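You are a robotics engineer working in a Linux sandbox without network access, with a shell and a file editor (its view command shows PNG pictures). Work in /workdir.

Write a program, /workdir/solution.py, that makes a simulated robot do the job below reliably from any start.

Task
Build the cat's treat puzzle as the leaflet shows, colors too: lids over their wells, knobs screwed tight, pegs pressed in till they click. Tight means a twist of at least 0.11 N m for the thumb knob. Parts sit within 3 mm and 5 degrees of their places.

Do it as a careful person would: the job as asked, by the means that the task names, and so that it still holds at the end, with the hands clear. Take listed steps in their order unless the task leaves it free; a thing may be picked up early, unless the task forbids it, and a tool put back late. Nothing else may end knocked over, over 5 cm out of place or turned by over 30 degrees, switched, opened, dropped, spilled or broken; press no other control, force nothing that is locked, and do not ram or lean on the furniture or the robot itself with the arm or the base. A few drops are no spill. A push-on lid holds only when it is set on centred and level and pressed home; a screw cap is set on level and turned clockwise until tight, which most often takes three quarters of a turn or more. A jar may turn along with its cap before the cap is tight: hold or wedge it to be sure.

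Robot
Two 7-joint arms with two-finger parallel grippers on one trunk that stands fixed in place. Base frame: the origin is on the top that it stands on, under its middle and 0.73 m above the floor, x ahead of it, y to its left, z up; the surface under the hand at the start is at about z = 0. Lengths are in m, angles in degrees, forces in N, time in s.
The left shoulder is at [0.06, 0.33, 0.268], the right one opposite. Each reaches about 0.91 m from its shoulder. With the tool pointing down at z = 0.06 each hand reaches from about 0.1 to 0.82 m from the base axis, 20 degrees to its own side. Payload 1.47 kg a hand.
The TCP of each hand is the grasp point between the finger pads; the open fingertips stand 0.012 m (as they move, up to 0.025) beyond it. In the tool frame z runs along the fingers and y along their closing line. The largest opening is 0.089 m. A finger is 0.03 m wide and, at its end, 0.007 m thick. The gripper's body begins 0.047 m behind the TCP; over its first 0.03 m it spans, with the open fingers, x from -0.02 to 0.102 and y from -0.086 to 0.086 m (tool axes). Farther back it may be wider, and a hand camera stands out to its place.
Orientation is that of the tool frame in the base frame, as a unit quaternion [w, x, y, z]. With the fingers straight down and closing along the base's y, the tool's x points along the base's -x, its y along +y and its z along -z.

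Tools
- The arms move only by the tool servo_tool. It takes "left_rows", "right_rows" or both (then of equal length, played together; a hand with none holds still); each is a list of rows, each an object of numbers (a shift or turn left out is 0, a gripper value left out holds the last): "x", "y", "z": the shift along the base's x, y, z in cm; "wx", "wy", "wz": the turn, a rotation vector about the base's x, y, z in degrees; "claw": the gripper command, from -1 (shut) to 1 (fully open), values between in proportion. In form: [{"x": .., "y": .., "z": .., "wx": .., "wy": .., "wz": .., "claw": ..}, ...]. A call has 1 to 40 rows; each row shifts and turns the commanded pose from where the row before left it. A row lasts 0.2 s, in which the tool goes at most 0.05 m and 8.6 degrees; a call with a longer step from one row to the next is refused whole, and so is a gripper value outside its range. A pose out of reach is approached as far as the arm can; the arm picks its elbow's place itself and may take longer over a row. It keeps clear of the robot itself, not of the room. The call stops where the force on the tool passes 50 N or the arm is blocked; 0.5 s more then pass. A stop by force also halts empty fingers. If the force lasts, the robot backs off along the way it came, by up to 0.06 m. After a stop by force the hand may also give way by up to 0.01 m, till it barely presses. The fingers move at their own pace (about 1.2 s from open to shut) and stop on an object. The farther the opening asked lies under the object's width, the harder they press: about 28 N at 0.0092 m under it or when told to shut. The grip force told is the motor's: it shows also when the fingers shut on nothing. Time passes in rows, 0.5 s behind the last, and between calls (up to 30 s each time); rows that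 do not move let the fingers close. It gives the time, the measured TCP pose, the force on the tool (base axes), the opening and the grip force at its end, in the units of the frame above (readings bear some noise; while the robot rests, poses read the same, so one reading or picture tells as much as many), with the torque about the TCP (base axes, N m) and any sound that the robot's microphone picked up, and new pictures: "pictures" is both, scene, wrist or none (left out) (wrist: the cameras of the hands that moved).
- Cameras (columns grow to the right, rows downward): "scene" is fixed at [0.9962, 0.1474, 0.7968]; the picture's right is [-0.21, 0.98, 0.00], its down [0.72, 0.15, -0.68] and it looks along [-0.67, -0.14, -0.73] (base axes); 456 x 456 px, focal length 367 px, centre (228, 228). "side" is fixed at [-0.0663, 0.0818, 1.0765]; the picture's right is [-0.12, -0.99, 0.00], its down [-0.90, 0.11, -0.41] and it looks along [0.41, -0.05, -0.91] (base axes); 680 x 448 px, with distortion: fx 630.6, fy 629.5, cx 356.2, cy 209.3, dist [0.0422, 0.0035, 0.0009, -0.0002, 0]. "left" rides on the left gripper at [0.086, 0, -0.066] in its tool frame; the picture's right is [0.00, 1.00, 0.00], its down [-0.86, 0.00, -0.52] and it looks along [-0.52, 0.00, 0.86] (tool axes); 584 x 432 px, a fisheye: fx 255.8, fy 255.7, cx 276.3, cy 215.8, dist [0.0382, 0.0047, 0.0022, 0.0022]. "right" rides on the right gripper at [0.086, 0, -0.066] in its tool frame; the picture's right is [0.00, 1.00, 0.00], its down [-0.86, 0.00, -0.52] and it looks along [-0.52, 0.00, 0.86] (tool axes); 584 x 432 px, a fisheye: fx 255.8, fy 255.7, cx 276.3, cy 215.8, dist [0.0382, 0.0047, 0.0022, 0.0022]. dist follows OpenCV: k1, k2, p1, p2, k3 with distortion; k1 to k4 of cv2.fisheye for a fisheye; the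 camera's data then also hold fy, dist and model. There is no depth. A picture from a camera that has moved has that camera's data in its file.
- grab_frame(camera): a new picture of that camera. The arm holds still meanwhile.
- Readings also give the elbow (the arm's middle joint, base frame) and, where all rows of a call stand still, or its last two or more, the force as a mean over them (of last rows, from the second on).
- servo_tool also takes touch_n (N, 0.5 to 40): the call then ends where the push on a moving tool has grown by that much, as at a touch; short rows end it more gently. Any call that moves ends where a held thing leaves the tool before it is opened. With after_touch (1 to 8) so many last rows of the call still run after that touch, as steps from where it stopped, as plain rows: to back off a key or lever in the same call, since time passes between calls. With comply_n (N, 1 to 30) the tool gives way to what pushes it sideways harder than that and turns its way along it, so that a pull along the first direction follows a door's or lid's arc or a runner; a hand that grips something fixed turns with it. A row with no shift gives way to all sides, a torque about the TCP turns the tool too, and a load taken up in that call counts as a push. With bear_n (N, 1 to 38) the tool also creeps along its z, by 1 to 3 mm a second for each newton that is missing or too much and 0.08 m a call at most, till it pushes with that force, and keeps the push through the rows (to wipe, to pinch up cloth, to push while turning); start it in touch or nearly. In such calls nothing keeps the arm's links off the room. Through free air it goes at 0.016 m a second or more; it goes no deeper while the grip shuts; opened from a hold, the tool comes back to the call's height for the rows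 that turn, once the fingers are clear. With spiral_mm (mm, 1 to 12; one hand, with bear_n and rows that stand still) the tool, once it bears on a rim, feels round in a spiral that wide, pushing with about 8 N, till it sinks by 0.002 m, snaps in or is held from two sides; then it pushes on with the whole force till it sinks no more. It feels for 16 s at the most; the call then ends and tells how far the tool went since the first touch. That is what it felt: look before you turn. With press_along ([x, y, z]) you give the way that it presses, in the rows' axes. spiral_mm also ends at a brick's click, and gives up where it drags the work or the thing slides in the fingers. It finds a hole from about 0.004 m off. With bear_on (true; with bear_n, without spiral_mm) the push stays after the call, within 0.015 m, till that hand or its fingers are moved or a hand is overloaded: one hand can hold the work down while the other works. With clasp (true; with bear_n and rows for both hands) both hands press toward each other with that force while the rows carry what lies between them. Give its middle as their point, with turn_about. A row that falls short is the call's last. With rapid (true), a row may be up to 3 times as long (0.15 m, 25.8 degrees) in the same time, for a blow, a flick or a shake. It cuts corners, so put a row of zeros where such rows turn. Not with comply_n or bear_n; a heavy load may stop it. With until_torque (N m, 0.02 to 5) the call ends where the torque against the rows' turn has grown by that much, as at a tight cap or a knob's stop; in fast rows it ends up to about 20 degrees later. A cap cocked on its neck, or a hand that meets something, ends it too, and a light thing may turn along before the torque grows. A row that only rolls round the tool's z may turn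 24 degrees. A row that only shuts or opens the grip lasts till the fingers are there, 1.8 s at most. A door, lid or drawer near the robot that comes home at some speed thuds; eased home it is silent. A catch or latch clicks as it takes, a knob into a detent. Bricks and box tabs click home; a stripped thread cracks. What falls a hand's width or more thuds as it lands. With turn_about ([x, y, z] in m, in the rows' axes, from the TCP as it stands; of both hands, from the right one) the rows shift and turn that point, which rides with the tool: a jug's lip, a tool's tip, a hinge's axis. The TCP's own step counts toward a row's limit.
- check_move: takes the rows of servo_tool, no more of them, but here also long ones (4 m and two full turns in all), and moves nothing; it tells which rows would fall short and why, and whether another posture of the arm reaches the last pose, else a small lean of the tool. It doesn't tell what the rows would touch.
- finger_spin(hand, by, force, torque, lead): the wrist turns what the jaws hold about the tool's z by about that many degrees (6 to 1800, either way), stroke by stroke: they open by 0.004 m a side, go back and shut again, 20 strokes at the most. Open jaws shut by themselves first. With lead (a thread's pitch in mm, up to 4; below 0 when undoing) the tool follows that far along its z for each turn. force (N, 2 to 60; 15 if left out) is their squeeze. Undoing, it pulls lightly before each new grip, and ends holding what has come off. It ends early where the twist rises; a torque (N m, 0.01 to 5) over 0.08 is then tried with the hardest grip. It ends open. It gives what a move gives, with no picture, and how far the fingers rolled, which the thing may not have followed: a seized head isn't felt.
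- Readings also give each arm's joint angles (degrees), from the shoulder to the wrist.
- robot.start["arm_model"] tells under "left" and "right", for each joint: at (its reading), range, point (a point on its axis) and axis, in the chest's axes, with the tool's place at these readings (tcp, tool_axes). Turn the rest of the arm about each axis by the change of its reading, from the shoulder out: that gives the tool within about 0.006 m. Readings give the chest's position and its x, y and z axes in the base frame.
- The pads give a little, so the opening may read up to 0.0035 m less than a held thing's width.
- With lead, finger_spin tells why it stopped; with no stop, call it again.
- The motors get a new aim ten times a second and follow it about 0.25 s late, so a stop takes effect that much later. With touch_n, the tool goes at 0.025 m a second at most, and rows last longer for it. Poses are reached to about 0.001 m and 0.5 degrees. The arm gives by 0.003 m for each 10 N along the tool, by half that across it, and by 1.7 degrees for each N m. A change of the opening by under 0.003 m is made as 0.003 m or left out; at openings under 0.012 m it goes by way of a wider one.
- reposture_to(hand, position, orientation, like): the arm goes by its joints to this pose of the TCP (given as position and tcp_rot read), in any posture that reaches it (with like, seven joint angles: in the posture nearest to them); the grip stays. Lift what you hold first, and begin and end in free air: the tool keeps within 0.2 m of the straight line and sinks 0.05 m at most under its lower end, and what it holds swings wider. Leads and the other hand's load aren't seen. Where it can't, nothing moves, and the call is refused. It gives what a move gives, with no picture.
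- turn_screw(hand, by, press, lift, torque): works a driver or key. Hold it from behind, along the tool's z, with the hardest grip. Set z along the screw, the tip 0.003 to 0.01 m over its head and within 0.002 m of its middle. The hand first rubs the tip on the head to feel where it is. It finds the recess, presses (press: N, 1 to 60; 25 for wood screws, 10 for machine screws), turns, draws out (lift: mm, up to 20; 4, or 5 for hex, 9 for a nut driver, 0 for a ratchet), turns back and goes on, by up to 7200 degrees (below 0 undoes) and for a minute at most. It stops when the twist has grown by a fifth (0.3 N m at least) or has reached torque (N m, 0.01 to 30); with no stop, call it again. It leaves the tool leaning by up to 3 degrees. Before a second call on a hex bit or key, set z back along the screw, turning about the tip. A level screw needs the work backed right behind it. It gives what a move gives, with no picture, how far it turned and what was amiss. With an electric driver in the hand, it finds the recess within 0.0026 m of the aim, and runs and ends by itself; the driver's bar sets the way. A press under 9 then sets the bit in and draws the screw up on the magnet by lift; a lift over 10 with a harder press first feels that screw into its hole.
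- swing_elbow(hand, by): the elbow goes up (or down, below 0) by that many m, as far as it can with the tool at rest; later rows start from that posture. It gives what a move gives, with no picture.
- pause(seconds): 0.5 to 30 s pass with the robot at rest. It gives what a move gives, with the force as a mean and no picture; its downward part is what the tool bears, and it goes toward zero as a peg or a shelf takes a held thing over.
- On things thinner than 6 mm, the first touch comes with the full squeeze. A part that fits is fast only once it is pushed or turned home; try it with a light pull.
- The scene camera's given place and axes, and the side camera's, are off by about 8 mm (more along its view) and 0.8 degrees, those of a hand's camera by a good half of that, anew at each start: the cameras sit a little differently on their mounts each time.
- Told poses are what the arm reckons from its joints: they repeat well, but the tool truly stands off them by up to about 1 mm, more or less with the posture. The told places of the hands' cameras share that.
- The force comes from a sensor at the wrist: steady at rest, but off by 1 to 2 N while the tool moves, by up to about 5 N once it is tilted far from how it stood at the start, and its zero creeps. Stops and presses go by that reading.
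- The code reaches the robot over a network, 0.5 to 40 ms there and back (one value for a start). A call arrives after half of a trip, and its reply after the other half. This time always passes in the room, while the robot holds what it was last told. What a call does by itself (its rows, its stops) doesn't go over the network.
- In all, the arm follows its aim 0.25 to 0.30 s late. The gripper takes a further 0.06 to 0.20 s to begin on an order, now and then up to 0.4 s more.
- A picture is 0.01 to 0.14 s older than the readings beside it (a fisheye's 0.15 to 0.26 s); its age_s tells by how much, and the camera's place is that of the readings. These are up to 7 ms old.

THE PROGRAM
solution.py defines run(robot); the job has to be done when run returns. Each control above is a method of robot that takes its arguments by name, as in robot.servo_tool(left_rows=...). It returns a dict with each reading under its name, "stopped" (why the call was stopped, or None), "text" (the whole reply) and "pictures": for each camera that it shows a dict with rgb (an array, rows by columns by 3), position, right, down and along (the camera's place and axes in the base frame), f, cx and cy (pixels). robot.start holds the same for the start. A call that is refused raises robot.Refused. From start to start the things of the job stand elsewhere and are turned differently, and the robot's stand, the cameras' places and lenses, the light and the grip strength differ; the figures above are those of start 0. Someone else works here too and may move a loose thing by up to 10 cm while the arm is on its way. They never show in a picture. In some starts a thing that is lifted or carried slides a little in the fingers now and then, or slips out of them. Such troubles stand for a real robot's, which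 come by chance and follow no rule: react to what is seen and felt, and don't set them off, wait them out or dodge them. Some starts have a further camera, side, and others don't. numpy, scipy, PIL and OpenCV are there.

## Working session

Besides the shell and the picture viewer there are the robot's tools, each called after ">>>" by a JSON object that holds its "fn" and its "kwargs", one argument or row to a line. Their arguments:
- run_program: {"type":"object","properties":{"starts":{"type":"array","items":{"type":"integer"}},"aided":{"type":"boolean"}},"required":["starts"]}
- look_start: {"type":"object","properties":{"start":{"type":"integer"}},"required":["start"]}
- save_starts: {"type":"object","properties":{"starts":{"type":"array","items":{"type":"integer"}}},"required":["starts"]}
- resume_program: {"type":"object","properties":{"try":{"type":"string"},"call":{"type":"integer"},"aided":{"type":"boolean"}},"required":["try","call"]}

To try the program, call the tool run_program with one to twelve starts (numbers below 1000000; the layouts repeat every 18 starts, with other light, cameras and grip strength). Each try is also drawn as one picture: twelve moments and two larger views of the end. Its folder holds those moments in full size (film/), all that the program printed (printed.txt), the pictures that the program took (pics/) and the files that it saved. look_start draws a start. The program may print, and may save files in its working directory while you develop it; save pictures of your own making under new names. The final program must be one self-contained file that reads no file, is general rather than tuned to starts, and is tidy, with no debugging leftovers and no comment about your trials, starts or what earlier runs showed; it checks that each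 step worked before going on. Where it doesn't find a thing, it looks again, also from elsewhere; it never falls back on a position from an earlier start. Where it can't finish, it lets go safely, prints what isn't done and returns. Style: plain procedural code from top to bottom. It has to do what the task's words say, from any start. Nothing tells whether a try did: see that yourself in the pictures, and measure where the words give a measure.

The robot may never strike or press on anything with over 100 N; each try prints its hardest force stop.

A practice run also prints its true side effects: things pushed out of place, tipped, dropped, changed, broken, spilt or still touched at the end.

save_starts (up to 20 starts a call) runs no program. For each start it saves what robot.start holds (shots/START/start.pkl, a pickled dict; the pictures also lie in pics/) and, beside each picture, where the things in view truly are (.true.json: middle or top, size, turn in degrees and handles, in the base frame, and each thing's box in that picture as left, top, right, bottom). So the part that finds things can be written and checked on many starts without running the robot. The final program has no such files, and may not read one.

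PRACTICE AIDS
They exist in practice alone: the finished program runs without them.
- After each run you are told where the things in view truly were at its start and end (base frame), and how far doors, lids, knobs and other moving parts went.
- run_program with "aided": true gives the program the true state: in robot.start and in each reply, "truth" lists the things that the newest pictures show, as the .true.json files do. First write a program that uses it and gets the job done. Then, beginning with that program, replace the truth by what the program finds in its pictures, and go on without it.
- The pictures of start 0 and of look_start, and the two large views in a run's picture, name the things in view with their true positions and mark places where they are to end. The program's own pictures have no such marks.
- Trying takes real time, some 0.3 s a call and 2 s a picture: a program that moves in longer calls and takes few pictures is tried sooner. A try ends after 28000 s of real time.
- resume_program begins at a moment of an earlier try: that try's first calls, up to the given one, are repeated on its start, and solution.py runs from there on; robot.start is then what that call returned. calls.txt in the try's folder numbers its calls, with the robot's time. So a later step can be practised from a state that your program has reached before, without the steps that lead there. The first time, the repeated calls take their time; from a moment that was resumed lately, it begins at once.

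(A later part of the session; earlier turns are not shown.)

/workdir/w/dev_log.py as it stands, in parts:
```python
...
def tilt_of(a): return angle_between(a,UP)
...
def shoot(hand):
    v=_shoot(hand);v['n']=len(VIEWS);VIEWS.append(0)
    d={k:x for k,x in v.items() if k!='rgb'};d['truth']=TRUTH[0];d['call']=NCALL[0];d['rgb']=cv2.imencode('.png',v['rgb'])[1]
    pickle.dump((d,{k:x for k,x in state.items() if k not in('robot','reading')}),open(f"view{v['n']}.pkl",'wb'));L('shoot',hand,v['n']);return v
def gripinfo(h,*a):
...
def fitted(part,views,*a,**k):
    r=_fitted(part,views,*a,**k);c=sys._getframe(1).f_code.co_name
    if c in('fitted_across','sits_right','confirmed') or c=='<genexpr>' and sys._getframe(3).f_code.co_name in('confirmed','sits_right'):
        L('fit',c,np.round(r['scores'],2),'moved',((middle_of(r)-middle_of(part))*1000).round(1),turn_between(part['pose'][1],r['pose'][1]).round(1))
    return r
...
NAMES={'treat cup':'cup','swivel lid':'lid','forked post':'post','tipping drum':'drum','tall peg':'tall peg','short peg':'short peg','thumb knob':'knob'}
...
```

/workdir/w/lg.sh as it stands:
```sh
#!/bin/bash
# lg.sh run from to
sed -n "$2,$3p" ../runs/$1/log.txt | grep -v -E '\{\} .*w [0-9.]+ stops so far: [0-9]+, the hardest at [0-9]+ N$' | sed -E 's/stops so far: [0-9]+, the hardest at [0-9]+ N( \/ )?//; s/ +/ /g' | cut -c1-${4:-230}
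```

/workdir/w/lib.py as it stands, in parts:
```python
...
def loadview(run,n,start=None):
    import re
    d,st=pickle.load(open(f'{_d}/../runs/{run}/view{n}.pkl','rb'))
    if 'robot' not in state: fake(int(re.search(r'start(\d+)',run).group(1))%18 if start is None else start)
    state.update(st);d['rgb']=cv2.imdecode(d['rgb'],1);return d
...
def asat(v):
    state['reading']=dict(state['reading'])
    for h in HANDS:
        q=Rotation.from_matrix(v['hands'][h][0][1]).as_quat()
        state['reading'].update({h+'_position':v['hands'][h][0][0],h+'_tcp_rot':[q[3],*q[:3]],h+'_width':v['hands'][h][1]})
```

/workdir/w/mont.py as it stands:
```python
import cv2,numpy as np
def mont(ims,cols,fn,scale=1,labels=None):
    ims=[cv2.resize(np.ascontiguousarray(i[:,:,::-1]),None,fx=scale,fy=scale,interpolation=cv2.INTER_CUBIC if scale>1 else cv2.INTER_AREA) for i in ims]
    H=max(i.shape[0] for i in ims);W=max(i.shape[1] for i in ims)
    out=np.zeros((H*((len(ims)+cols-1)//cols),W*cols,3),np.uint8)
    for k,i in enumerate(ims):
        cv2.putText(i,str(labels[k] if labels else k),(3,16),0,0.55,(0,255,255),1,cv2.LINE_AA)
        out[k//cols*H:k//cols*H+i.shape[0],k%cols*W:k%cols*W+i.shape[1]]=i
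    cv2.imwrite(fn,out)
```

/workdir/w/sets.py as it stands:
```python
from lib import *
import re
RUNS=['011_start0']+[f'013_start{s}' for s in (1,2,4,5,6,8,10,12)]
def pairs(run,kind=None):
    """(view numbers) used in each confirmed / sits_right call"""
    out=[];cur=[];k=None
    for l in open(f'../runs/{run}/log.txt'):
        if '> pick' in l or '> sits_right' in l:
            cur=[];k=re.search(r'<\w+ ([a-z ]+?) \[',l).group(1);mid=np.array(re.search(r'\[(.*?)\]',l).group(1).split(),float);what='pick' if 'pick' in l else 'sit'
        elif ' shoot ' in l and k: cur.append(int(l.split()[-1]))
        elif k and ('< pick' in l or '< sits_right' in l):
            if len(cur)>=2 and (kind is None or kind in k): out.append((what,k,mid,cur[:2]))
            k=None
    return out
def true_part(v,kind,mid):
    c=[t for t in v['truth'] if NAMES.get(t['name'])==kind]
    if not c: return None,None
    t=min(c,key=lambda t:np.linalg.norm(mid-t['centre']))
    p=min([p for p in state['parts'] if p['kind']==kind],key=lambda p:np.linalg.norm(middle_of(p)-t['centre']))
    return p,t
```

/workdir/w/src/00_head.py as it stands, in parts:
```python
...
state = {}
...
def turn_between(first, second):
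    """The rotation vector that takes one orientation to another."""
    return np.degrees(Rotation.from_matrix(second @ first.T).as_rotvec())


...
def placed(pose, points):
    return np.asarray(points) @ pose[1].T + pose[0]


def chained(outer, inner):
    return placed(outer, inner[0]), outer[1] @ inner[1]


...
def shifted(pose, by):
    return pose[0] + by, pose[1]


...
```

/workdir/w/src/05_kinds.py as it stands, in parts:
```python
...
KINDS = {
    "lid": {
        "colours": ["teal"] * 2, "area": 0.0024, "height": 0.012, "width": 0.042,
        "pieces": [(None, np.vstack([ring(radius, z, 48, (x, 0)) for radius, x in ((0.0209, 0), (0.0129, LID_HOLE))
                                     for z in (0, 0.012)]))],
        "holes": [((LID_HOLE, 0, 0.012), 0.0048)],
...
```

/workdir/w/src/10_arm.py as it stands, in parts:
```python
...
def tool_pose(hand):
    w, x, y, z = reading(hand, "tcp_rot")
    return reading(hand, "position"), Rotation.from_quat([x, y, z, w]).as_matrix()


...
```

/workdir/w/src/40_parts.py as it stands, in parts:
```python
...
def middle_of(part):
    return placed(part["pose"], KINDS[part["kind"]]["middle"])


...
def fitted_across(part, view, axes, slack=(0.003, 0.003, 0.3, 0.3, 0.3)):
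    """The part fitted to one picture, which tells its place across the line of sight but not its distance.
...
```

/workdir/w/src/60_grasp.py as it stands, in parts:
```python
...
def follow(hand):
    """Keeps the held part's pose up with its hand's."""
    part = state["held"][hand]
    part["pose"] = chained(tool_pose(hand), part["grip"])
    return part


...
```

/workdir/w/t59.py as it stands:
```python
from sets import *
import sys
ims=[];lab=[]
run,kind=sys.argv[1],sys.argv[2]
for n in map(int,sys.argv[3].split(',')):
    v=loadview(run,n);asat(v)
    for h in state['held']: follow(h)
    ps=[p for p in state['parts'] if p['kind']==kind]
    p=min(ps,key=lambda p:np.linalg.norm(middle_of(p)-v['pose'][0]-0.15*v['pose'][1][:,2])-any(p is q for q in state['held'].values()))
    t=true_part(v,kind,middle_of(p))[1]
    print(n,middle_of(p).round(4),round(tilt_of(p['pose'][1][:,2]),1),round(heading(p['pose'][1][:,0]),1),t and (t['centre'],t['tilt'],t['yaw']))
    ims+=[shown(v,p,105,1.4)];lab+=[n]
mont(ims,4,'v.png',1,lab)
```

```bash
cd /workdir/w && cat >> lib.py <<'EOF'
import __main__
class Refused(Exception): pass
__main__.Refused=Refused
EOF
sed -i "s/if k not in('robot','reading')}/if k not in('robot','reading','faults')}/" dev_log.py
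./lg.sh 015_start902 1636 1800 200; python3 t59.py 015_start902 post 173,174,175,176,177,178,179,180
```

```text
1063 1948.1 < search None cpu0.7 
1063 1948.1 best_grasp left <brown post [0.3989 0.2469 0.0178] tilt89.9 yaw-72.1> <pass w0.02 c0.15 room6.2 op0.032> [[0.4036 0.2486 0.0358] tilt0.5 yaw-162.1]
1063 1948.1 > pick (left,<brown post [0.3989 0.2469 0.0178] tilt89.9 yaw-72.1>,<step post brown [ 0.068 0.032 -0.014]>,<pass w0.02 c0.15 room6.2 op0.032>)
1066 1952.0 shoot left 173
1066 1952.0 fit <genexpr> [0.69] moved [ 0.7 -0.9 0.3] [ 0. 0.9 -0.7]
1066 1952.0 fit <genexpr> [0.66] moved [ 0.8 -1.1 0.2] [ 0.6 0.8 -0.4]
1066 1952.0 fit <genexpr> [0.64] moved [ 0.8 -0.9 0.4] [ 1.8 1.3 -0.6]
1066 1952.0 fit <genexpr> [0.62] moved [ 0.9 -0.8 0.4] [ 1.2 1.2 -0.7]
1066 1952.0 fit confirmed [0.7] moved [-0. 0.3 0. ] [-0. 0. 0.8]
1066 1952.0 confirmed True <brown post [0.3996 0.2462 0.0184] tilt90.0 yaw-72.0>
1066 1952.0 best_grasp left <brown post [0.3996 0.2462 0.0184] tilt90.0 yaw-72.0> <pass w0.02 c0.00 room7.0 op0.032> [[0.4043 0.2478 0.0364] tilt0.0 yaw-162.0]
1069 1957.1 shoot left 174
1069 1957.1 fit <genexpr> [0.69 0.67] moved [-0.1 -0. -0.1] [-3.4 -0.8 -0.1]
1069 1957.1 fit <genexpr> [0.67 0.62] moved [ 0. 0. -0.1] [-3.3 -0.8 -0.1]
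1069 1957.1 fit <genexpr> [0.62 0.63] moved [-0.7 -0.3 -0.1] [-3.5 -1.3 -0. ]
1069 1957.1 fit <genexpr> [0.63 0.57] moved [0. 0.3 0.2] [-2. -0.3 -0.2]
1069 1957.1 fit confirmed [0.69 0.66] moved [-0.1 0.5 0.4] [-0.1 0. -0. ]
1069 1957.1 confirmed True <brown post [0.3994 0.2467 0.0188] tilt90.0 yaw-72.1>
1069 1957.1 best_grasp left <brown post [0.3994 0.2467 0.0188] tilt90.0 yaw-72.1> <pass w0.02 c0.00 room7.3 op0.032> [[0.4042 0.2483 0.0367] tilt0.1 yaw-162.1]
1069 1957.1 > close_on (left,<brown post [0.3994 0.2467 0.0188] tilt90.0 yaw-72.1>,<pass w0.02 c0.00 room7.3 op0.032>)
1073 1962.5 * servo_tool left {'touch_n': 4} [0.4038 0.2485 0.0369] F [-0.3 0.2 0.5] w 0.0318 
1074 1963.9 < close_on True cpu0.0 grip [45.2275 0. 18.3232] axis [-1. 0.0015 -0.0039] x [0.0015 1. 0.0038]
1074 1963.9 > lift (left,0.025)
1075 1965.4 < lift True cpu0.0 
1075 1965.4 < pick <pass w0.02 c0.00 room7.3 op0.032> cpu0.5 
1075 1965.4 > hand_over (left)
1078 1971.6 shoot left 175
1078 1971.6 fit fitted_across [0.28] moved [-0.8 -0.5 -4.4] [-0. -0. 0.]
1078 1971.6 fit fitted_across [0.29] moved [-0.6 -0.5 -4.1] [-2.1 -1. 0. ]
1078 1971.6 measure_grip True grip [45.2275 0. 18.3232] axis [-1. 0.0015 -0.0039] x [0.0015 1. 0.0038]
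1081 1978.0 shoot right 176
1081 1978.0 fit fitted_across [0.3] moved [-0.5 -0.6 -0.9] [-0. 0. 0.]
1081 1978.0 fit fitted_across [0.24] moved [-0.4 -1.6 -3.9] [-0. 0.1 0. ]
1081 1978.0 > close_on (right,<brown post [0.3421 0.3299 0.1175] tilt44.5 yaw24.8>,<build w0.02 c0.00 room0.0 op0.034>)
1085 1983.5 * servo_tool right {'touch_n': 4} [0.3543 0.3045 0.1473] F [-1.5 0.4 0.7] w 0.0343 
1086 1984.8 < close_on True cpu0.0 grip [ 0.3508 0. 90.9673] axis [ 0.0043 0.0028 -1. ] x [ 0.0034 -1. -0.0028]
1090 1995.9 * reposture_to left {'hand': 'left', 'position': [0.40013200000000004, 0.429976, 0.3], 'orientation': [np.float64(0.0), np.float64(1.0), np.float64(-6.123233995736766e-17), np.float64(0.0)
1090 1995.9 < hand_over True cpu0.3 
1090 1995.9 > set_in (right,<step post brown [ 0.068 0.032 -0.014]>)
1090 1995.9 > line_up (right,<step post brown [ 0.068 0.032 -0.014]>)
1093 2002.2 shoot right 177
1093 2002.2 fit fitted_across [0.23] moved [-0.3 1.6 0.3] [ 0. -0. 0.]
1093 2002.2 fit fitted_across [0.26] moved [ 3.3 0.3 -2.6] [-0.1 -8.4 -0.1]
1093 2002.2 measure_grip True grip [ 0.3508 0. 90.9673] axis [ 0.0043 0.0028 -1. ] x [ 0.0034 -1. -0.0028]
1093 2002.2 rims [43] of [67]
1093 2002.2 measure_base True [0.366 0.05 0.0338] [ 0.15 0.03 -0.38]
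1096 2004.9 < line_up [[ 0.068 0.032 -0.014] tilt180.0 yaw-90.0] cpu0.2 
1096 2004.9 > lower_in (right,[[ 0.068 0.032 -0.014] tilt180.0 yaw-90.0],<step post brown [ 0.068 0.032 -0.014]>)
1096 2004.9 height_over 17.1
1097 2006.2 * servo_tool right {'touch_n': 4} [0.4341 0.0818 0.1243] F [-1.4 0.3 1. ] w 0.0199 stopped in row 4 (right hand): TOUCH
1097 2006.2 height_over 13.5
1097 2006.2 > push (right,10)
1098 2007.0 p [0.4337 0.0819 0.1242] [-2.1 -0.2 5.1]
1099 2007.7 p [0.4335 0.0816 0.1243] [-2.6 0. 9.4]
1100 2008.5 p [0.4333 0.0817 0.1242] [-2.6 -0.3 13.8]
1101 2009.6 p [0.4332 0.0813 0.1244] [-1.6 0.1 1.3]
1101 2009.6 < push None cpu0.0 
1101 2009.6 height_over 13.6
1102 2026.8 * servo_tool right {'bear_n': 10, 'press_along': [0, 0, -1], 'spiral_mm': 4} [0.4331 0.0824 0.1238] F [-3.7 -2.4 8.4] w 0.0199 the right tool went since the first touch: [-0.0001, 0.0007, 
1102 2026.8 height_over 13.0
1102 2026.8 < lower_in False cpu0.0 
1102 2026.8 height_over 13.0
1102 2026.8 > lift (right,0.013048130191104255)
1103 2028.1 * servo_tool right {'comply_n': 2} [0.4332 0.0828 0.1239] F [-3.6 -2.5 8.3] w 0.0199 
1104 2029.5 * servo_tool right {'touch_n': 4} [0.4323 0.0823 0.1326] F [-1.7 0.1 0. ] w 0.0199 
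1104 2029.5 < lift True cpu0.0 
1104 2029.5 > line_up (right,<step post brown [ 0.068 0.032 -0.014]>)
1109 2032.8 shoot right 178
1109 2032.8 fit fitted_across [0.22] moved [ 2.6 -1.4 -2. ] [-0.1 -0. -0. ]
1109 2032.8 fit fitted_across [0.25] moved [ 6.7 -0.4 -5.2] [ 0. -8. -0.]
1109 2032.8 measure_grip True grip [ 0.3508 0. 90.9673] axis [ 0.0043 0.0028 -1. ] x [ 0.0034 -1. -0.0028]
1109 2032.8 rims [51] of [66]
1109 2032.8 measure_base True [0.3657 0.0501 0.0339] [ 0.15 0.03 -0.41]
1112 2035.2 < line_up [[ 0.068 0.032 -0.014] tilt180.0 yaw-90.0] cpu0.1 
1112 2035.2 > lower_in (right,[[ 0.068 0.032 -0.014] tilt180.0 yaw-90.0],<step post brown [ 0.068 0.032 -0.014]>)
1112 2035.2 height_over 17.3
1113 2036.6 * servo_tool right {'touch_n': 4} [0.4335 0.0819 0.1239] F [-1.9 0.2 0.7] w 0.0199 stopped in row 4 (right hand): TOUCH
1113 2036.6 height_over 13.0
1113 2036.6 > push (right,10)
1114 2037.3 p [0.4333 0.0818 0.1238] [-2.2 -0.8 5.2]
1115 2038.1 p [0.433 0.0818 0.1238] [-2.6 -0.3 9.7]
1116 2038.8 p [0.4328 0.0819 0.1236] [-2.9 -0.4 13.8]
1117 2040.0 p [0.4324 0.0812 0.1236] [-1.9 0.4 0.9]
1117 2040.0 < push None cpu0.0 
1117 2040.0 height_over 12.7
1118 2057.1 * servo_tool right {'bear_n': 10, 'press_along': [0, 0, -1], 'spiral_mm': 4} [0.4321 0.0814 0.1225] F [-1.7 -2.7 8.2] w 0.0199 the right tool went since the first touch: [-0.0007, 0.0001, 
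1118 2057.1 height_over 11.6
1118 2057.1 < lower_in False cpu0.0 
1118 2057.1 height_over 11.6
1118 2057.1 > lift (right,0.0143831883174119)
1119 2058.5 * servo_tool right {'comply_n': 2} [0.4321 0.0822 0.1225] F [-1.7 -2. 8.1] w 0.0199 
1120 2059.8 * servo_tool right {'touch_n': 4} [0.43 0.0811 0.1323] F [-1.8 0.5 0.1] w 0.0199 
1120 2059.8 < lift True cpu0.0 
1120 2059.8 > line_up (right,<step post brown [ 0.068 0.032 -0.014]>)
1125 2063.2 shoot right 179
1125 2063.2 fit fitted_across [0.23] moved [ 1.7 -1.5 -1.3] [-0.1 -0. -0. ]
1125 2063.2 fit fitted_across [0.33] moved [ 5.5 -0.7 -4.3] [ 0. -8.3 -0. ]
1125 2063.2 measure_grip True grip [13.0387 0.6875 94.7607] axis [-0.14 0.0035 -0.9901] x [ 0.0031 -1. -0.004 ]
1125 2063.2 rims [51] of [59]
1125 2063.2 measure_base True [0.3658 0.05 0.034 ] [ 0.15 0.03 -0.43]
1128 2066.0 shoot right 180
1128 2066.0 fit fitted_across [0.33] moved [ 0.2 0. -0.2] [ 0. -0. -0.]
1128 2066.0 fit fitted_across [0.34] moved [ 0.6 0.1 -0.5] [ 0. -1.7 0. ]
1128 2066.0 measure_grip True grip [13.1775 0.6415 94.833 ] axis [-0.1406 0.0042 -0.9901] x [ 0.0031 -1. -0.0046]
1128 2066.0 rims [57] of [71]
1128 2066.0 measure_base True [0.3655 0.0498 0.0341] [ 0.15 0.03 -0.46]
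1131 2068.4 < line_up [[ 0.068 0.032 -0.014] tilt180.0 yaw-90.0] cpu0.3 
1131 2068.4 > lower_in (right,[[ 0.068 0.032 -0.014] tilt180.0 yaw-90.0],<step post brown [ 0.068 0.032 -0.014]>)
1131 2068.4 height_over 17.6
1132 2070.0 * servo_tool right {'touch_n': 4} [0.4344 0.0828 0.1245] F [-1.7 0.3 0.7] w 0.0199 stopped in row 6 (right hand): TOUCH
1132 2070.0 height_over 8.7
1132 2070.0 > push (right,10)
1133 2070.8 p [0.4342 0.0819 0.1246] [-2.1 0.1 4.9]
1134 2071.5 p [0.4339 0.0818 0.1246] [-2.4 -0.7 9.6]
1135 2072.3 p [0.4339 0.082 0.1246] [-3.7 -2.3 14.8]
1136 2073.4 p [0.4333 0.0815 0.1247] [-1.3 0.4 0.8]
1136 2073.4 < push None cpu0.0 
1136 2073.4 height_over 8.9
1137 2090.6 * servo_tool right {'bear_n': 10, 'press_along': [0, 0, -1], 'spiral_mm': 4} [0.4329 0.0828 0.123 ] F [-4.4 -0.7 7.7] w 0.0199 the right tool went since the first touch: [-0.0004, 0.001, -
1137 2090.6 height_over 7.2
1137 2090.6 < lower_in True cpu0.1 
1139 2094.4 > sits_right (right,<brown post [0.4338 0.0811 0.0701] tilt0.2 yaw89.5>)
1141 2095.5 shoot right 181
1144 2099.5 shoot right 182
1144 2099.5 rims [53, 71] of [64, 74]
1144 2099.5 measure_base True [0.3658 0.0505 0.0341] [ 0.15 0.03 -0.47]
1144 2099.5 fit sits_right [0.23 0.08] moved [-0.4 4.4 -0. ] [ 0.1 -0. -5.9]
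1144 2099.5 fit <genexpr> [0.24 0.08] moved [ 1.9 4.5 -0.7] [ 0.9 1.6 -7.5]
1144 2099.5 fit <genexpr> [0.27 0.06] moved [-0.4 4.8 -1.4] [ 0.6 -2.6 -7.5]
1144 2099.5 fit <genexpr> [0.27 0.08] moved [-2.2 0.4 -6. ] [-0.6 -3.8 0.2]
1144 2099.5 fit <genexpr> [0.07 0.15] moved [4.1 4.9 3.8] [0.8 0.6 6. ]
1144 2099.5 fit <genexpr> [0.23 0.09] moved [ 3.4 -0.8 5.2] [-1.3 -1.9 1.2]
1144 2099.5 fit <genexpr> [0.19 0.08] moved [ 0.5 -2.3 4.8] [ 0.3 -2.3 -11.2]
1144 2099.5 fit <genexpr> [0.09 0.17] moved [ 0.1 1.6 -2.5] [ 0.9 -6.7 -1.4]
1144 2099.5 fit <genexpr> [0.23 0.08] moved [-0.3 0. 2.4] [-0.4 -2.8 -0.1]
1144 2099.5 fit <genexpr> [0.19 0.09] moved [ 1.4 -3.8 0.6] [ 0.4 1.4 -3.8]
1147 2103.4 shoot right 183
1147 2103.4 rims [60, 66, 69] of [65, 75, 69]
1147 2103.4 measure_base True [0.366 0.0506 0.034 ] [ 0.15 0.03 -0.36]
1147 2103.4 fit sits_right [0.23 0.08 0.04] moved [-0.6 4.2 -0. ] [ 0.1 -0. -6. ]
1147 2103.4 fit <genexpr> [0.22 0.07 0.08] moved [-0.2 2.6 -0.2] [ 0. -4.2 4.4]
1147 2103.4 fit <genexpr> [0.22 0.07 0.07] moved [ 1. 2.4 -1.1] [ 0.2 -2.4 4.6]
1147 2103.4 fit <genexpr> [0.23 0.09 0.07] moved [-0.9 0.6 -5.9] [-0.3 -3.4 -2.7]
1147 2103.4 fit <genexpr> [0.14 0.08 0.08] moved [2.8 0.7 3. ] [ 2.3 -0.9 1. ]
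1147 2103.4 fit <genexpr> [0.06 0.13 0.09] moved [3.6 1.6 1.8] [ 3.7 0.3 -3.2]
1147 2103.4 fit <genexpr> [0.19 0.09 0.1 ] moved [ 1.2 -2.4 -0.8] [-1.1 -1.8 8. ]
1147 2103.4 fit <genexpr> [0.3 0.12 0.16] moved [ -4.2 0.8 -19. ] [-6.1 -5.9 -1.7]
1147 2103.4 fit <genexpr> [0.08 0.07 0.12] moved [ 4.1 1.6 -0.9] [ 1.2 -0.5 0.1]
1147 2103.4 fit <genexpr> [0.27 0.08 0.06] moved [-1.7 2.3 -6.4] [-1.1 -1.1 12.5]
1147 2103.4 fit <genexpr> [0.31 0.14 0.2 ] moved [-1.3 -0.3 1.6] [-2.7 -4.2 3.7]
1147 2103.4 fit <genexpr> [0.4 0.1 0.13] moved [ 3.1 1.7 -3.9] [ 7.2 -3.8 -9.8]
1147 2103.4 fit <genexpr> [0.12 0.09 0.07] moved [-0.7 3. -5.1] [-2.3 -6.8 1.5]
1147 2103.4 fit <genexpr> [0.31 0.14 0.21] moved [-0.9 -0.5 1.7] [ 11.4 -5. -14.7]
1147 2103.4 fit <genexpr> [0.29 0.29 0.22] moved [-0.7 -0. -4.4] [-5.2 -1.6 -3. ]
1147 2103.4 fit <genexpr> [0.07 0.27 0.1 ] moved [-2. -1. 0.4] [ 9. 7.2 -20.6]
1147 2103.4 fit <genexpr> [0.23 0.13 0.24] moved [-1.1 -0.1 3.2] [ 1.1 -7.1 -1. ]
1147 2103.4 fit <genexpr> [0.25 0.26 0.23] moved [ 1.1 -0.2 -0.5] [-0.2 0.1 0.2]
1147 2103.4 fit <genexpr> [0.27 0.12 0.17] moved [-1.2 2.4 4.2] [12.5 -4. -6.6]
1147 2103.4 fit <genexpr> [0.09 0.12 0.1 ] moved [0.2 2.7 2.3] [9.3 5.4 4.4]
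1147 2103.4 fit <genexpr> [0.26 0.36 0.19] moved [-4.3 -1. 5.8] [ 6.9 -2.7 -4.1]
1147 2103.4 fit <genexpr> [0.29 0.12 0.13] moved [-3.2 0.7 3.6] [-0.7 -6.3 -6.6]
1147 2103.4 fit <genexpr> [0.11 0.13 0.11] moved [ 1.6 -4.7 6.2] [ 3.3 11.2 -4.9]
1147 2103.4 fit <genexpr> [0.28 0.31 0.17] moved [-5.6 2.8 -0.5] [-11. -0.7 5.2]
1147 2103.4 < sits_right False cpu2.1 
1147 2103.4 doubt DOUBT <brown post [0.4342 0.0821 0.0701] tilt0.2 yaw89.6>
173 [0.3989 0.2469 0.0178] 89.9 -72.1 ([0.399, 0.247, 0.019], 90, -72.0)
174 [0.3996 0.2462 0.0184] 90.0 -72.0 ([0.399, 0.247, 0.019], 90, -72.0)
175 [0.3426 0.3305 0.1184] 44.6 24.8 ([0.346, 0.322, 0.109], 45, 25.0)
176 [0.3426 0.3304 0.1184] 44.6 24.8 ([0.346, 0.322, 0.109], 45, 25.0)
177 [0.4335 0.0826 0.0956] 0.6 89.6 ([0.445, 0.083, 0.096], 1, 89.0)
178 [0.4339 0.0814 0.0958] 0.3 89.8 ([0.447, 0.081, 0.097], 3, 90.0)
179 [0.4339 0.0821 0.0954] 0.3 89.6 ([0.447, 0.082, 0.098], 3, 90.0)
180 [0.4335 0.0806 0.0963] 0.1 89.6 ([0.442, 0.081, 0.102], 6, 90.0)
```

View /workdir/w/v.png

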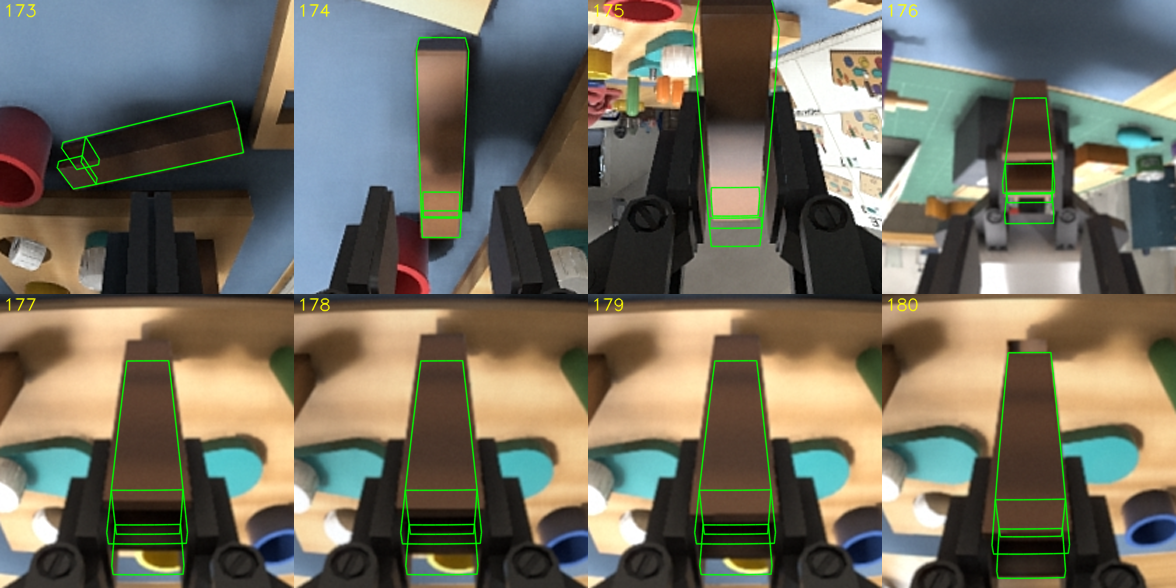

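```bash
cd /workdir/w && cat sets.py; ls ../runs | tr '\n' ' '; nproc; df -h /workdir | tail -1
```

```text
from lib import *
import re
RUNS=['011_start0']+[f'013_start{s}' for s in (1,2,4,5,6,8,10,12)]
def pairs(run,kind=None):
    """(view numbers) used in each confirmed / sits_right call"""
    out=[];cur=[];k=None
    for l in open(f'../runs/{run}/log.txt'):
        if '> pick' in l or '> sits_right' in l:
            cur=[];k=re.search(r'<\w+ ([a-z ]+?) \[',l).group(1);mid=np.array(re.search(r'\[(.*?)\]',l).group(1).split(),float);what='pick' if 'pick' in l else 'sit'
        elif ' shoot ' in l and k: cur.append(int(l.split()[-1]))
        elif k and ('< pick' in l or '< sits_right' in l):
            if len(cur)>=2 and (kind is None or kind in k): out.append((what,k,mid,cur[:2]))
            k=None
    return out
def true_part(v,kind,mid):
    c=[t for t in v['truth'] if NAMES.get(t['name'])==kind]
    if not c: return None,None
    t=min(c,key=lambda t:np.linalg.norm(mid-t['centre']))
    p=min([p for p in state['parts'] if p['kind']==kind],key=lambda p:np.linalg.norm(middle_of(p)-t['centre']))
    return p,t
002_start3 003_start0 004_start0 005_start0 006_start0 006_start12 006_start5 007_start0 008_start1 008_start12 008_start17 008_start2 008_start3 008_start4 008_start6 009_start0 010_start0 011_start0 011_start1 012_start0 013_start1 013_start10 013_start11 013_start12 013_start2 013_start3 013_start4 013_start5 013_start6 013_start7 013_start8 013_start9 014_start8 015_start11 015_start13 015_start14 015_start3 015_start7 015_start9 015_start900 015_start902 2
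/dev/vda        252G  4.1G   78G   5% /
```

```bash
cd /workdir/w && cat > t60.py <<'EOF'
# in-hand views: how far off is the believed pose (tool axes), before measuring
from sets import *
import sys
R=[f'013_start{s}' for s in (1,2,4,5,6,8,10,12)]+[f'015_start{s}' for s in (3,7,9,11,13,14,900,902)]
out=[]
for run in R:
    state.clear()
    n=0
    while os.path.exists(f'../runs/{run}/view{n}.pkl'):
        d,st=pickle.load(open(f'../runs/{run}/view{n}.pkl','rb'))
        if st['held'] and d['truth']:
            g=list(st['held'])[0];p=st['held'][g];tool=d['hands'][g][0]
            pose=chained(tool,p['grip']);mid=placed(pose,KINDS[p['kind']]['middle'])
            c=[t for t in d['truth'] if NAMES.get(t['name'])==p['kind']]
            if c:
                t=min(c,key=lambda t:np.linalg.norm(mid-t['centre']));e=(t['centre']-mid)@tool[1]*1000
                out.append((run,n,p['kind'],g==d['hand'],e,t['tilt']-tilt_of(pose[1][:,2])))
        n+=1
pickle.dump(out,open('inhand.pkl','wb'))
print(len(out))
for o in out:
    if np.linalg.norm(o[4])>2.5 or abs(o[5])>2.5: print(o[0],o[1],o[2],o[3],o[4].round(1),round(o[5],1))
for k in KINDS:
    E=np.array([o[4] for o in out if o[2]==k and np.linalg.norm(o[4])<2.5]);print(k,len(E),E.mean(0).round(2),E.std(0).round(2))
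EOF
time python3 t60.py
```

```text
464
013_start2 33 knob True [-0.7  0.   0.9] 3.8
013_start2 82 tall peg True [ 2.7 -0.2 -0.8] 4.0
013_start4 88 tall peg True [ 9.3  0.1 -2. ] 111.4
013_start4 89 tall peg False [ 8.9 -0.3 -2.3] 111.4
013_start4 90 tall peg True [ 9.5 -0.  -1.8] 130.2
013_start4 91 tall peg False [ 9.2 -0.1 -2. ] 130.2
013_start4 92 tall peg True [ 0.2  0.2 -7.7] 179.6
013_start4 107 tall peg True [-0.6  0.1  1.2] 178.9
013_start4 144 drum True [ 0.8 -0.3 -2.5] -0.2
013_start6 100 post True [ 2.3 -0.1 -4.3] -0.3
013_start8 34 knob True [-1.2 -0.8  1.5] 5.9
013_start8 126 drum True [ 0.5 -0.3 -0.7] -9.1
013_start8 127 drum False [ 0.5 -0.5 -0.6] -2.5
013_start10 22 lid True [ 0.4 -2.   1.9] 0.9
013_start10 34 knob True [-1.1  1.9  1.9] -0.6
013_start10 55 cup True [-1.6  0.6  2.7] 0.8
013_start10 74 short peg True [  2.8  -0.8 -10.5] 26.7
013_start10 84 short peg True [ 2.1 -0.1 -1.4] -0.2
013_start10 85 short peg False [ 2.5 -0.2 -0.9] -0.3
015_start14 61 cup True [-1.6 -0.7 -1.7] 4.5
015_start900 33 lid True [-0.3 -0.6  0. ] 2.5
015_start900 80 cup False [ 0.5 -0.1  0.8] -7.3
015_start900 81 cup True [-0.8 -0.8  1.7] 6.9
015_start900 135 post True [ 1.9 -0.1 11.4] -0.2
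015_start900 136 post True [ 1.6 -0.7  8.7] 1.6
015_start900 152 drum True [-1.   0.6  2.6] -0.1
015_start902 64 cup True [  0.3  -1.  -15.7] 3.8
015_start902 65 cup True [  1.   -0.7 -15.4] 3.9
015_start902 66 cup True [  0.2  -0.4 -15.6] 3.8
015_start902 67 cup True [  0.4  -1.  -15.9] 3.8
015_start902 68 cup True [  0.9  -0.2 -15.7] 3.9
015_start902 72 cup True [  0.8   0.5 -12.2] 1.9
015_start902 73 cup True [  0.9  -0.3 -12.4] 1.8
015_start902 74 cup True [  0.6  -0.3 -11.4] 1.6
015_start902 75 cup True [  0.5   0.2 -12.4] 1.8
015_start902 76 cup True [ -0.2  -0.3 -11.7] 1.8
015_start902 77 cup True [  0.1   0.1 -12.3] 2.0
015_start902 78 cup True [  0.3   0.4 -11.3] 1.8
015_start902 82 cup True [  0.6   0.2 -12.6] 2.0
015_start902 83 cup True [  0.    0.  -12.1] 1.9
015_start902 84 cup True [ -0.9   0.1 -12.5] 1.7
015_start902 85 cup True [ -1.1   0.3 -11.5] 0.9
015_start902 86 cup True [ -0.4   0.5 -12.3] 0.9
015_start902 90 cup True [  0.5  -0.6 -10.6] 0.8
015_start902 91 cup True [  0.9   0.1 -11. ] 1.6
015_start902 95 cup True [ 0.9  0.3 -9.7] 0.8
015_start902 96 cup True [  1.1   0.5 -10.4] 0.5
015_start902 100 cup True [  0.6   0.  -10.7] 0.6
015_start902 101 cup True [  0.1   0.  -10.4] 0.9
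015_start902 165 post True [ 4.6  0.7 11.2] 3.8
015_start902 166 post True [ 2.9 -0.5  8.9] 2.8
015_start902 175 post True [ 0.2 -0.5 13.1] 0.4
015_start902 176 post False [ 0.3 -0.4 13.1] 0.4
015_start902 177 post True [11.5 -0.4 -0.4] 0.4
015_start902 178 post True [13.1  0.4 -1.1] 2.7
015_start902 179 post True [13.1  0.1 -2.5] 2.7
015_start902 180 post True [ 7.7 -0.4 -6.8] 5.9
015_start902 201 cup True [  1.1  -0.4 -17.4] 1.8
015_start902 202 cup True [  0.7  -0.5 -17.4] 1.0
015_start902 203 cup True [  1.1   0.1 -18.2] 1.7
015_start902 204 cup True [  0.2  -0.1 -17.5] 0.7
015_start902 205 cup True [  0.4   0.2 -17.4] 0.8
015_start902 209 cup True [-1.7 -0.2 -8.7] 2.5
015_start902 210 cup True [-1.5  0.1 -9.2] 2.8
015_start902 211 cup True [-1.   0.4 -8.9] 1.8
015_start902 212 cup True [-0.6 -0.5 -8.9] 1.5
015_start902 213 cup True [-1.6 -0.1 -9.1] 1.9
015_start902 237 cup True [  1.7  -0.3 -14. ] 4.5
015_start902 238 cup True [  2.5  -0.5 -14.2] 4.8
015_start902 239 cup True [  1.3  -0.5 -13.7] 4.7
015_start902 240 cup True [  1.6  -0.5 -14.8] -0.2
015_start902 241 cup True [  1.5   0.1 -14.3] -0.1
015_start902 242 cup True [  2.1  -0.5 -14.4] -0.2
015_start902 243 cup True [  1.   -0.1 -14.4] -0.4
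015_start902 244 cup True [  1.4  -0.7 -13.8] -0.2
015_start902 248 cup True [  0.1  -0.3 -12. ] 0.7
015_start902 249 cup True [ -0.2  -0.2 -12.4] 0.8
015_start902 250 cup True [  0.1   0.1 -12.3] 0.8
015_start902 251 cup True [  0.2   0.3 -12. ] 0.7
015_start902 252 cup True [  0.2  -0.3 -11.9] 0.8
015_start902 255 post True [-0.3  0.1 -0.4] 90.9
015_start902 256 post False [-0.2  0.  -0.4] 91.0
015_start902 266 post True [-0.1 -0.5  0.5] 89.1
015_start902 267 post False [-0.1 -0.6  0.6] 89.1
lid 33 [-0.    0.02 -0.12] [0.65 0.62 0.53]
knob 30 [ 0.06 -0.14  0.09] [0.72 0.63 0.62]
cup 67 [-0.02  0.1   0.23] [0.57 0.46 0.65]
short peg 99 [ 0.03  0.04 -0.08] [0.61 0.47 0.74]
tall peg 98 [ 0.02  0.02 -0.03] [0.59 0.55 0.76]
post 40 [ 0.16 -0.05 -0.37] [0.56 0.42 0.81]
drum 26 [ 0.17 -0.25 -0.6 ] [0.58 0.45 0.82]
real	0m1.068s
user	0m0.736s
sys	0m0.219s
```

```bash
cd /workdir/w && cat > t61.py <<'EOF'
# wide in-hand fit against truth
from sets import *
import sys
O=pickle.load(open('inhand.pkl','rb'));res=[]
part_,tot=int(sys.argv[1]),2
for i,(run,n,kind,own,e,dt) in enumerate(O):
    if not own or i%tot!=part_: continue
    state.clear();v=loadview(run,n);asat(v);h=v['hand'];p=follow(h);tool=tool_pose(h)
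    t=true_part(v,kind,middle_of(p))[1]
    err=lambda f:((t['centre']-middle_of(f))@tool[1]*1000)
    ys=10 if kind in('lid','drum') else 0.3
    t0=time.process_time()
    a=fitted_across(p,v,tool[1],(0.003,0.001,0.3,0.3,ys));b=fitted_across(p,v,tool[1],(0.003,0.001,0.3,10,ys))
    F=[fitted(dict(p,pose=shifted(p['pose'],tool[1]@[dx,0,dz])),[v],(8,4,3,2),(0.01,0.001,0.01,0.3,sw,ys),(tool[1],tool[1])) for sw in (0.3,10) for dx in(0,-.008,.008) for dz in(0,-.007,.007,-.014,.014)]
    res.append((run,n,kind,e,dt,a['score'],b['score'],[(f['score'],err(f),turn_between(p['pose'][1],f['pose'][1])@tool[1][:,1]) for f in F],time.process_time()-t0))
pickle.dump(res,open(f'wide{part_}.pkl','wb'))
EOF
export OMP_NUM_THREADS=1 OPENBLAS_NUM_THREADS=1; (python3 t61.py 0 & python3 t61.py 1; wait); cat > t62.py <<'EOF'
import pickle,numpy as np
np.set_printoptions(precision=1,suppress=True)
R=sorted(pickle.load(open('wide0.pkl','rb'))+pickle.load(open('wide1.pkl','rb')),key=lambda r:(r[2],r[0],r[1]))
print(len(R),np.mean([r[-1] for r in R]))
for k in sorted({r[2] for r in R}):
    N=[r for r in R if r[2]==k and np.linalg.norm(r[3])<3.2 and abs(r[4])<3]
    a=np.array([r[5] for r in N]);g=np.array([max(f[0] for f in r[7][:15])-r[5] for r in N]);g2=np.array([max(f[0] for f in r[7])-r[5] for r in N])
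    E=np.array([max(r[7][:15],key=lambda f:f[0])[1] for r in N])
    print(k,len(N),'score',np.percentile(a,[0,10,50]).round(2).tolist(),'gain',np.percentile(g,[50,90,100]).round(2).tolist(),'gain sw',np.percentile(g2,[50,90,100]).round(2).tolist(),'err',E.mean(0),E.std(0))
for r in R:
    if np.linalg.norm(r[3])>=3.2 or abs(r[4])>=3:
        f=max(r[7][:15],key=lambda f:f[0]);g=max(r[7][15:],key=lambda f:f[0])
        if r[2]=='cup' and r[1]%4: continue
        print(r[0][4:],r[1],r[2],r[3],round(r[4]),f'| {r[5]:.2f} {r[6]:.2f} | {f[0]:.2f}',f[1],f'| {g[0]:.2f}',g[1],round(g[2]))
EOF
python3 t62.py
```

```text
382 0.5754551013062825
cup 62 score [0.29, 0.37, 0.45] gain [0.01, 0.05, 0.12] gain sw [0.03, 0.07, 0.12] err [-1.  -0.2  1. ] [1.4 0.5 1. ]
drum 23 score [0.39, 0.4, 0.52] gain [0.01, 0.04, 0.14] gain sw [0.01, 0.06, 0.14] err [ 0.4 -0.4 -0.9] [0.6 0.5 0.7]
knob 29 score [0.25, 0.29, 0.37] gain [0.05, 0.1, 0.14] gain sw [0.06, 0.1, 0.15] err [ 1.9 -0.2 -1.6] [0.7 0.7 0.6]
lid 34 score [0.35, 0.43, 0.55] gain [0.01, 0.07, 0.14] gain sw [0.02, 0.08, 0.14] err [ 0.5 -0.2 -0.5] [0.6 0.9 0.7]
post 33 score [0.34, 0.38, 0.43] gain [0.02, 0.05, 0.09] gain sw [0.03, 0.06, 0.1] err [ 1.6 -0.3 -2.2] [0.8 0.5 3.3]
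short peg 67 score [0.28, 0.31, 0.4] gain [0.02, 0.05, 0.12] gain sw [0.03, 0.05, 0.12] err [ 1.1 -0.2 -1. ] [1.1 0.5 1.2]
tall peg 64 score [0.31, 0.41, 0.51] gain [0.02, 0.06, 0.16] gain sw [0.02, 0.08, 0.17] err [ 1.2 -0.3 -1.4] [1.8 0.6 1.8]
start902 64 cup [  0.3  -1.  -15.7] 4 | 0.15 0.15 | 0.35 [-1.3 -0.9 -2. ] | 0.35 [-0.3 -1.  -2.6] -1
start902 68 cup [  0.9  -0.2 -15.7] 4 | 0.11 0.10 | 0.38 [ 1.3 -0.3 -0.1] | 0.38 [ 1.2 -0.3 -0. ] 0
start902 72 cup [  0.8   0.5 -12.2] 2 | 0.17 0.17 | 0.43 [-4.8  0.1  3. ] | 0.50 [-0.6  0.4  0.4] -3
start902 76 cup [ -0.2  -0.3 -11.7] 2 | 0.11 0.10 | 0.35 [ 0.9 -1.  -3. ] | 0.35 [-1.6 -0.9 -1.4] 1
start902 84 cup [ -0.9   0.1 -12.5] 2 | 0.09 0.11 | 0.34 [-4.8 -0.2  2. ] | 0.36 [-3.9 -0.2  1.7] -1
start902 96 cup [  1.1   0.5 -10.4] 1 | 0.19 0.19 | 0.43 [-1.   0.3  1.1] | 0.50 [0.2 0.3 0.1] -3
start902 100 cup [  0.6   0.  -10.7] 1 | 0.19 0.19 | 0.42 [-1.5 -0.1  1.5] | 0.48 [ 0.3 -0.2  0.2] -3
start902 204 cup [  0.2  -0.1 -17.5] 1 | 0.11 0.11 | 0.41 [-5.  -0.6  2.9] | 0.43 [-2.8 -0.6  1.8] -2
start902 212 cup [-0.6 -0.5 -8.9] 2 | 0.13 0.14 | 0.47 [ 1.4 -0.9 -0.4] | 0.48 [-0.2 -0.7  0.4] 2
start902 240 cup [  1.6  -0.5 -14.8] 0 | 0.13 0.12 | 0.46 [-1.6 -0.7  0.7] | 0.47 [-0.8 -0.7  0.2] 0
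start902 244 cup [  1.4  -0.7 -13.8] 0 | 0.10 0.11 | 0.43 [-2.9 -0.7  2.7] | 0.43 [-3.2 -0.7  2.8] 0
start902 248 cup [  0.1  -0.3 -12. ] 1 | 0.12 0.11 | 0.45 [-0.9 -0.4  0.9] | 0.44 [-0.2 -0.5  0.5] 0
start902 252 cup [  0.2  -0.3 -11.9] 1 | 0.12 0.11 | 0.45 [-0.2 -0.3  0.4] | 0.46 [ 1.  -0.5 -0.3] -1
start8 126 drum [ 0.5 -0.3 -0.7] -9 | 0.29 0.42 | 0.39 [-2.2 -0.3  3.5] | 0.43 [-1.3 -0.3  2.1] -3
start2 33 knob [-0.7  0.   0.9] 4 | 0.34 0.36 | 0.42 [ 1.9 -0.1 -2.1] | 0.44 [ 1.6 -0.1 -1.4] 4
start8 34 knob [-1.2 -0.8  1.5] 6 | 0.27 0.29 | 0.38 [ 2.3 -0.6 -2.5] | 0.39 [ 1.5 -0.5 -1.5] 4
start6 100 post [ 2.3 -0.1 -4.3] 0 | 0.43 0.45 | 0.43 [ 2.8 -0.5 -1.1] | 0.48 [ 2.6 -0.5 -1.5] 2
start900 135 post [ 1.9 -0.1 11.4] 0 | 0.36 0.36 | 0.47 [ 3.7 -0.4 -1.3] | 0.48 [ 3.2 -0.5 -1.4] 2
start900 136 post [ 1.6 -0.7  8.7] 2 | 0.37 0.37 | 0.46 [ 1.8 -0.8 -3.1] | 0.47 [ 3.3 -0.8 -1.4] 0
start902 165 post [ 4.6  0.7 11.2] 4 | 0.32 0.38 | 0.51 [ 3.6  0.1 -1.4] | 0.59 [ 1.3 -0.2 -1.1] 5
start902 166 post [ 2.9 -0.5  8.9] 3 | 0.39 0.41 | 0.53 [ 0.5 -0.6 -2.2] | 0.55 [ 1.5 -0.6 -1.9] -3
start902 175 post [ 0.2 -0.5 13.1] 0 | 0.28 0.29 | 0.47 [ 1.  -0.7 -0.5] | 0.46 [ 1.  -0.7 -0.4] 0
start902 177 post [11.5 -0.4 -0.4] 0 | 0.23 0.26 | 0.52 [ 1.  -0.7 -3. ] | 0.52 [ 0.9 -0.7 -2.3] -1
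start902 178 post [13.1  0.4 -1.1] 3 | 0.22 0.25 | 0.54 [ 1.5  0.3 -0.4] | 0.53 [ 0.8  0.2 -0.7] 1
start902 179 post [13.1  0.1 -2.5] 3 | 0.23 0.33 | 0.55 [ 1.7 -0.1 -0.4] | 0.55 [ 0.8 -0.1 -1. ] 2
start902 180 post [ 7.7 -0.4 -6.8] 6 | 0.33 0.34 | 0.38 [ 0.9  0.1 -5.9] | 0.56 [ 1.2  0.1 -0.7] -7
start902 255 post [-0.3  0.1 -0.4] 91 | 0.40 0.42 | 0.40 [ 1.2 -0.1 -0.3] | 0.43 [ 0.2 -0.1 -0.7] -1
start902 266 post [-0.1 -0.5  0.5] 89 | 0.35 0.43 | 0.45 [ 1.2 -0.9 -2.5] | 0.48 [ 0.8 -0.8 -1.8] 1
start10 74 short peg [  2.8  -0.8 -10.5] 27 | 0.43 0.46 | 0.47 [  3.7  -0.8 -12.1] | 0.46 [  3.   -0.8 -10.7] 2
start2 82 tall peg [ 2.7 -0.2 -0.8] 4 | 0.54 0.63 | 0.55 [-0.  -0.4 -1.2] | 0.63 [ 0.6 -0.4 -0.3] 4
start4 88 tall peg [ 9.3  0.1 -2. ] 111 | 0.33 0.33 | 0.35 [ 6.7 -0.8 -1. ] | 0.36 [ 7.1 -0.7 -3.3] 2
start4 90 tall peg [ 9.5 -0.  -1.8] 130 | 0.32 0.32 | 0.34 [ 7.8 -0.5 -1.4] | 0.36 [ 7.6 -0.5 -2.4] 3
start4 92 tall peg [ 0.2  0.2 -7.7] 180 | 0.19 0.18 | 0.22 [ 3.6  0.2 -9.2] | 0.22 [ 3.5  0.2 -9.2] 0
start4 107 tall peg [-0.6  0.1  1.2] 179 | 0.19 0.19 | 0.21 [  5.4  -0.2 -11.2] | 0.21 [  4.5  -0.2 -10.5] -1
```

```bash
cd /workdir/w && cat > t63.py <<'EOF'
import pickle,numpy as np
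np.set_printoptions(precision=1,suppress=True)
R=sorted(pickle.load(open('wide0.pkl','rb'))+pickle.load(open('wide1.pkl','rb')),key=lambda r:(r[2],r[0],r[1]))
for r in R:
    g=max(r[7][15:],key=lambda f:f[0]);d=np.linalg.norm(r[3]-g[1]);gain=g[0]-max(r[5],r[6])
    local=r[7][15][0]
    true=np.linalg.norm(r[3])>4.5
    if (d>4 and gain>0.04) or true:
        if r[2]=='cup' and true and gain>.2: continue
        print('TRUE ' if true else 'false',r[0][4:],r[1],r[2],r[3],f'd {d:.1f} gain {gain:.2f} vs local {g[0]-local:.2f} score {g[0]:.2f}',g[1],round(g[2]))
EOF
python3 t63.py
```

```text
TRUE  start902 78 cup [  0.3   0.4 -11.3] d 12.2 gain 0.17 vs local 0.16 score 0.38 [0.1 0.4 0.9] -4
TRUE  start902 213 cup [-1.6 -0.1 -9.1] d 15.7 gain 0.15 vs local 0.15 score 0.28 [14.2 -0.2 -8.5] 1
false start8 34 knob [-1.2 -0.8  1.5] d 4.1 gain 0.11 vs local 0.00 score 0.39 [ 1.5 -0.5 -1.5] 4
false start5 89 post [ 0.2 -0.2 -0.6] d 8.1 gain 0.04 vs local 0.04 score 0.47 [ 0.  -0.6 -8.7] 4
TRUE  start6 100 post [ 2.3 -0.1 -4.3] d 2.8 gain 0.03 vs local 0.04 score 0.48 [ 2.6 -0.5 -1.5] 2
false start13 104 post [-0.7  0.4 -1.2] d 4.4 gain 0.06 vs local 0.01 score 0.53 [ 2.8  0.3 -3.8] 1
TRUE  start900 135 post [ 1.9 -0.1 11.4] d 12.9 gain 0.12 vs local 0.12 score 0.48 [ 3.2 -0.5 -1.4] 2
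TRUE  start900 136 post [ 1.6 -0.7  8.7] d 10.3 gain 0.10 vs local 0.10 score 0.47 [ 3.3 -0.8 -1.4] 0
false start900 141 post [-0.4 -0.3 -0.8] d 4.5 gain 0.05 vs local 0.02 score 0.48 [ 2.4 -1.  -4.3] 0
TRUE  start902 165 post [ 4.6  0.7 11.2] d 12.7 gain 0.21 vs local 0.21 score 0.59 [ 1.3 -0.2 -1.1] 5
TRUE  start902 166 post [ 2.9 -0.5  8.9] d 10.9 gain 0.14 vs local 0.10 score 0.55 [ 1.5 -0.6 -1.9] -3
TRUE  start902 175 post [ 0.2 -0.5 13.1] d 13.5 gain 0.17 vs local 0.17 score 0.46 [ 1.  -0.7 -0.4] 0
TRUE  start902 177 post [11.5 -0.4 -0.4] d 10.9 gain 0.27 vs local 0.18 score 0.52 [ 0.9 -0.7 -2.3] -1
TRUE  start902 178 post [13.1  0.4 -1.1] d 12.3 gain 0.28 vs local 0.14 score 0.53 [ 0.8  0.2 -0.7] 1
TRUE  start902 179 post [13.1  0.1 -2.5] d 12.4 gain 0.22 vs local 0.10 score 0.55 [ 0.8 -0.1 -1. ] 2
TRUE  start902 180 post [ 7.7 -0.4 -6.8] d 8.9 gain 0.23 vs local 0.00 score 0.56 [ 1.2  0.1 -0.7] -7
TRUE  start10 74 short peg [  2.8  -0.8 -10.5] d 0.3 gain 0.01 vs local 0.00 score 0.46 [  3.   -0.8 -10.7] 2
false start4 74 short peg [-0.4 -0.1  1.3] d 5.0 gain 0.06 vs local 0.00 score 0.37 [ 3.2 -0.9 -2. ] -3
false start13 73 short peg [-0.6  0.   0.4] d 5.3 gain 0.04 vs local 0.02 score 0.51 [ 2.8 -0.1 -3.6] 5
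false start7 75 short peg [0.2 0.1 0.1] d 5.8 gain 0.05 vs local 0.03 score 0.33 [ 4.6 -0.5 -3.6] -4
false start1 85 tall peg [-1.2 -0.  -0.1] d 6.0 gain 0.13 vs local 0.00 score 0.63 [ 2.6 -0.6 -4.7] 2
false start10 103 tall peg [0.3 0.3 1.1] d 5.1 gain 0.06 vs local 0.00 score 0.47 [ 3.4 -0.1 -2.9] 2
TRUE  start4 88 tall peg [ 9.3  0.1 -2. ] d 2.7 gain 0.03 vs local 0.01 score 0.36 [ 7.1 -0.7 -3.3] 2
TRUE  start4 90 tall peg [ 9.5 -0.  -1.8] d 2.1 gain 0.04 vs local 0.02 score 0.36 [ 7.6 -0.5 -2.4] 3
TRUE  start4 92 tall peg [ 0.2  0.2 -7.7] d 3.6 gain 0.02 vs local 0.00 score 0.22 [ 3.5  0.2 -9.2] 0
false start5 75 tall peg [-0.4  0.   1. ] d 5.3 gain 0.07 vs local 0.00 score 0.41 [ 3.6 -0.2 -2.4] -2
false start8 79 tall peg [ 0.2 -0.7  0.8] d 6.0 gain 0.10 vs local 0.02 score 0.57 [ 2.7 -1.2 -4.7] -1
false start11 89 tall peg [0.4 0.2 0.3] d 4.5 gain 0.10 vs local 0.01 score 0.54 [ 3.4  0.1 -3.1] 2
false start13 81 tall peg [-0.1  0.   0.4] d 10.5 gain 0.05 vs local 0.03 score 0.55 [ 4.2 -0.4 -9.2] -3
false start900 121 tall peg [-0.1  0.4  1.3] d 9.6 gain 0.17 vs local 0.02 score 0.58 [ 5.2  0.1 -6.8] 1
false start900 131 tall peg [-0.4 -0.3  1.8] d 5.6 gain 0.09 vs local 0.01 score 0.54 [ 3.1 -0.6 -2.6] 3
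```

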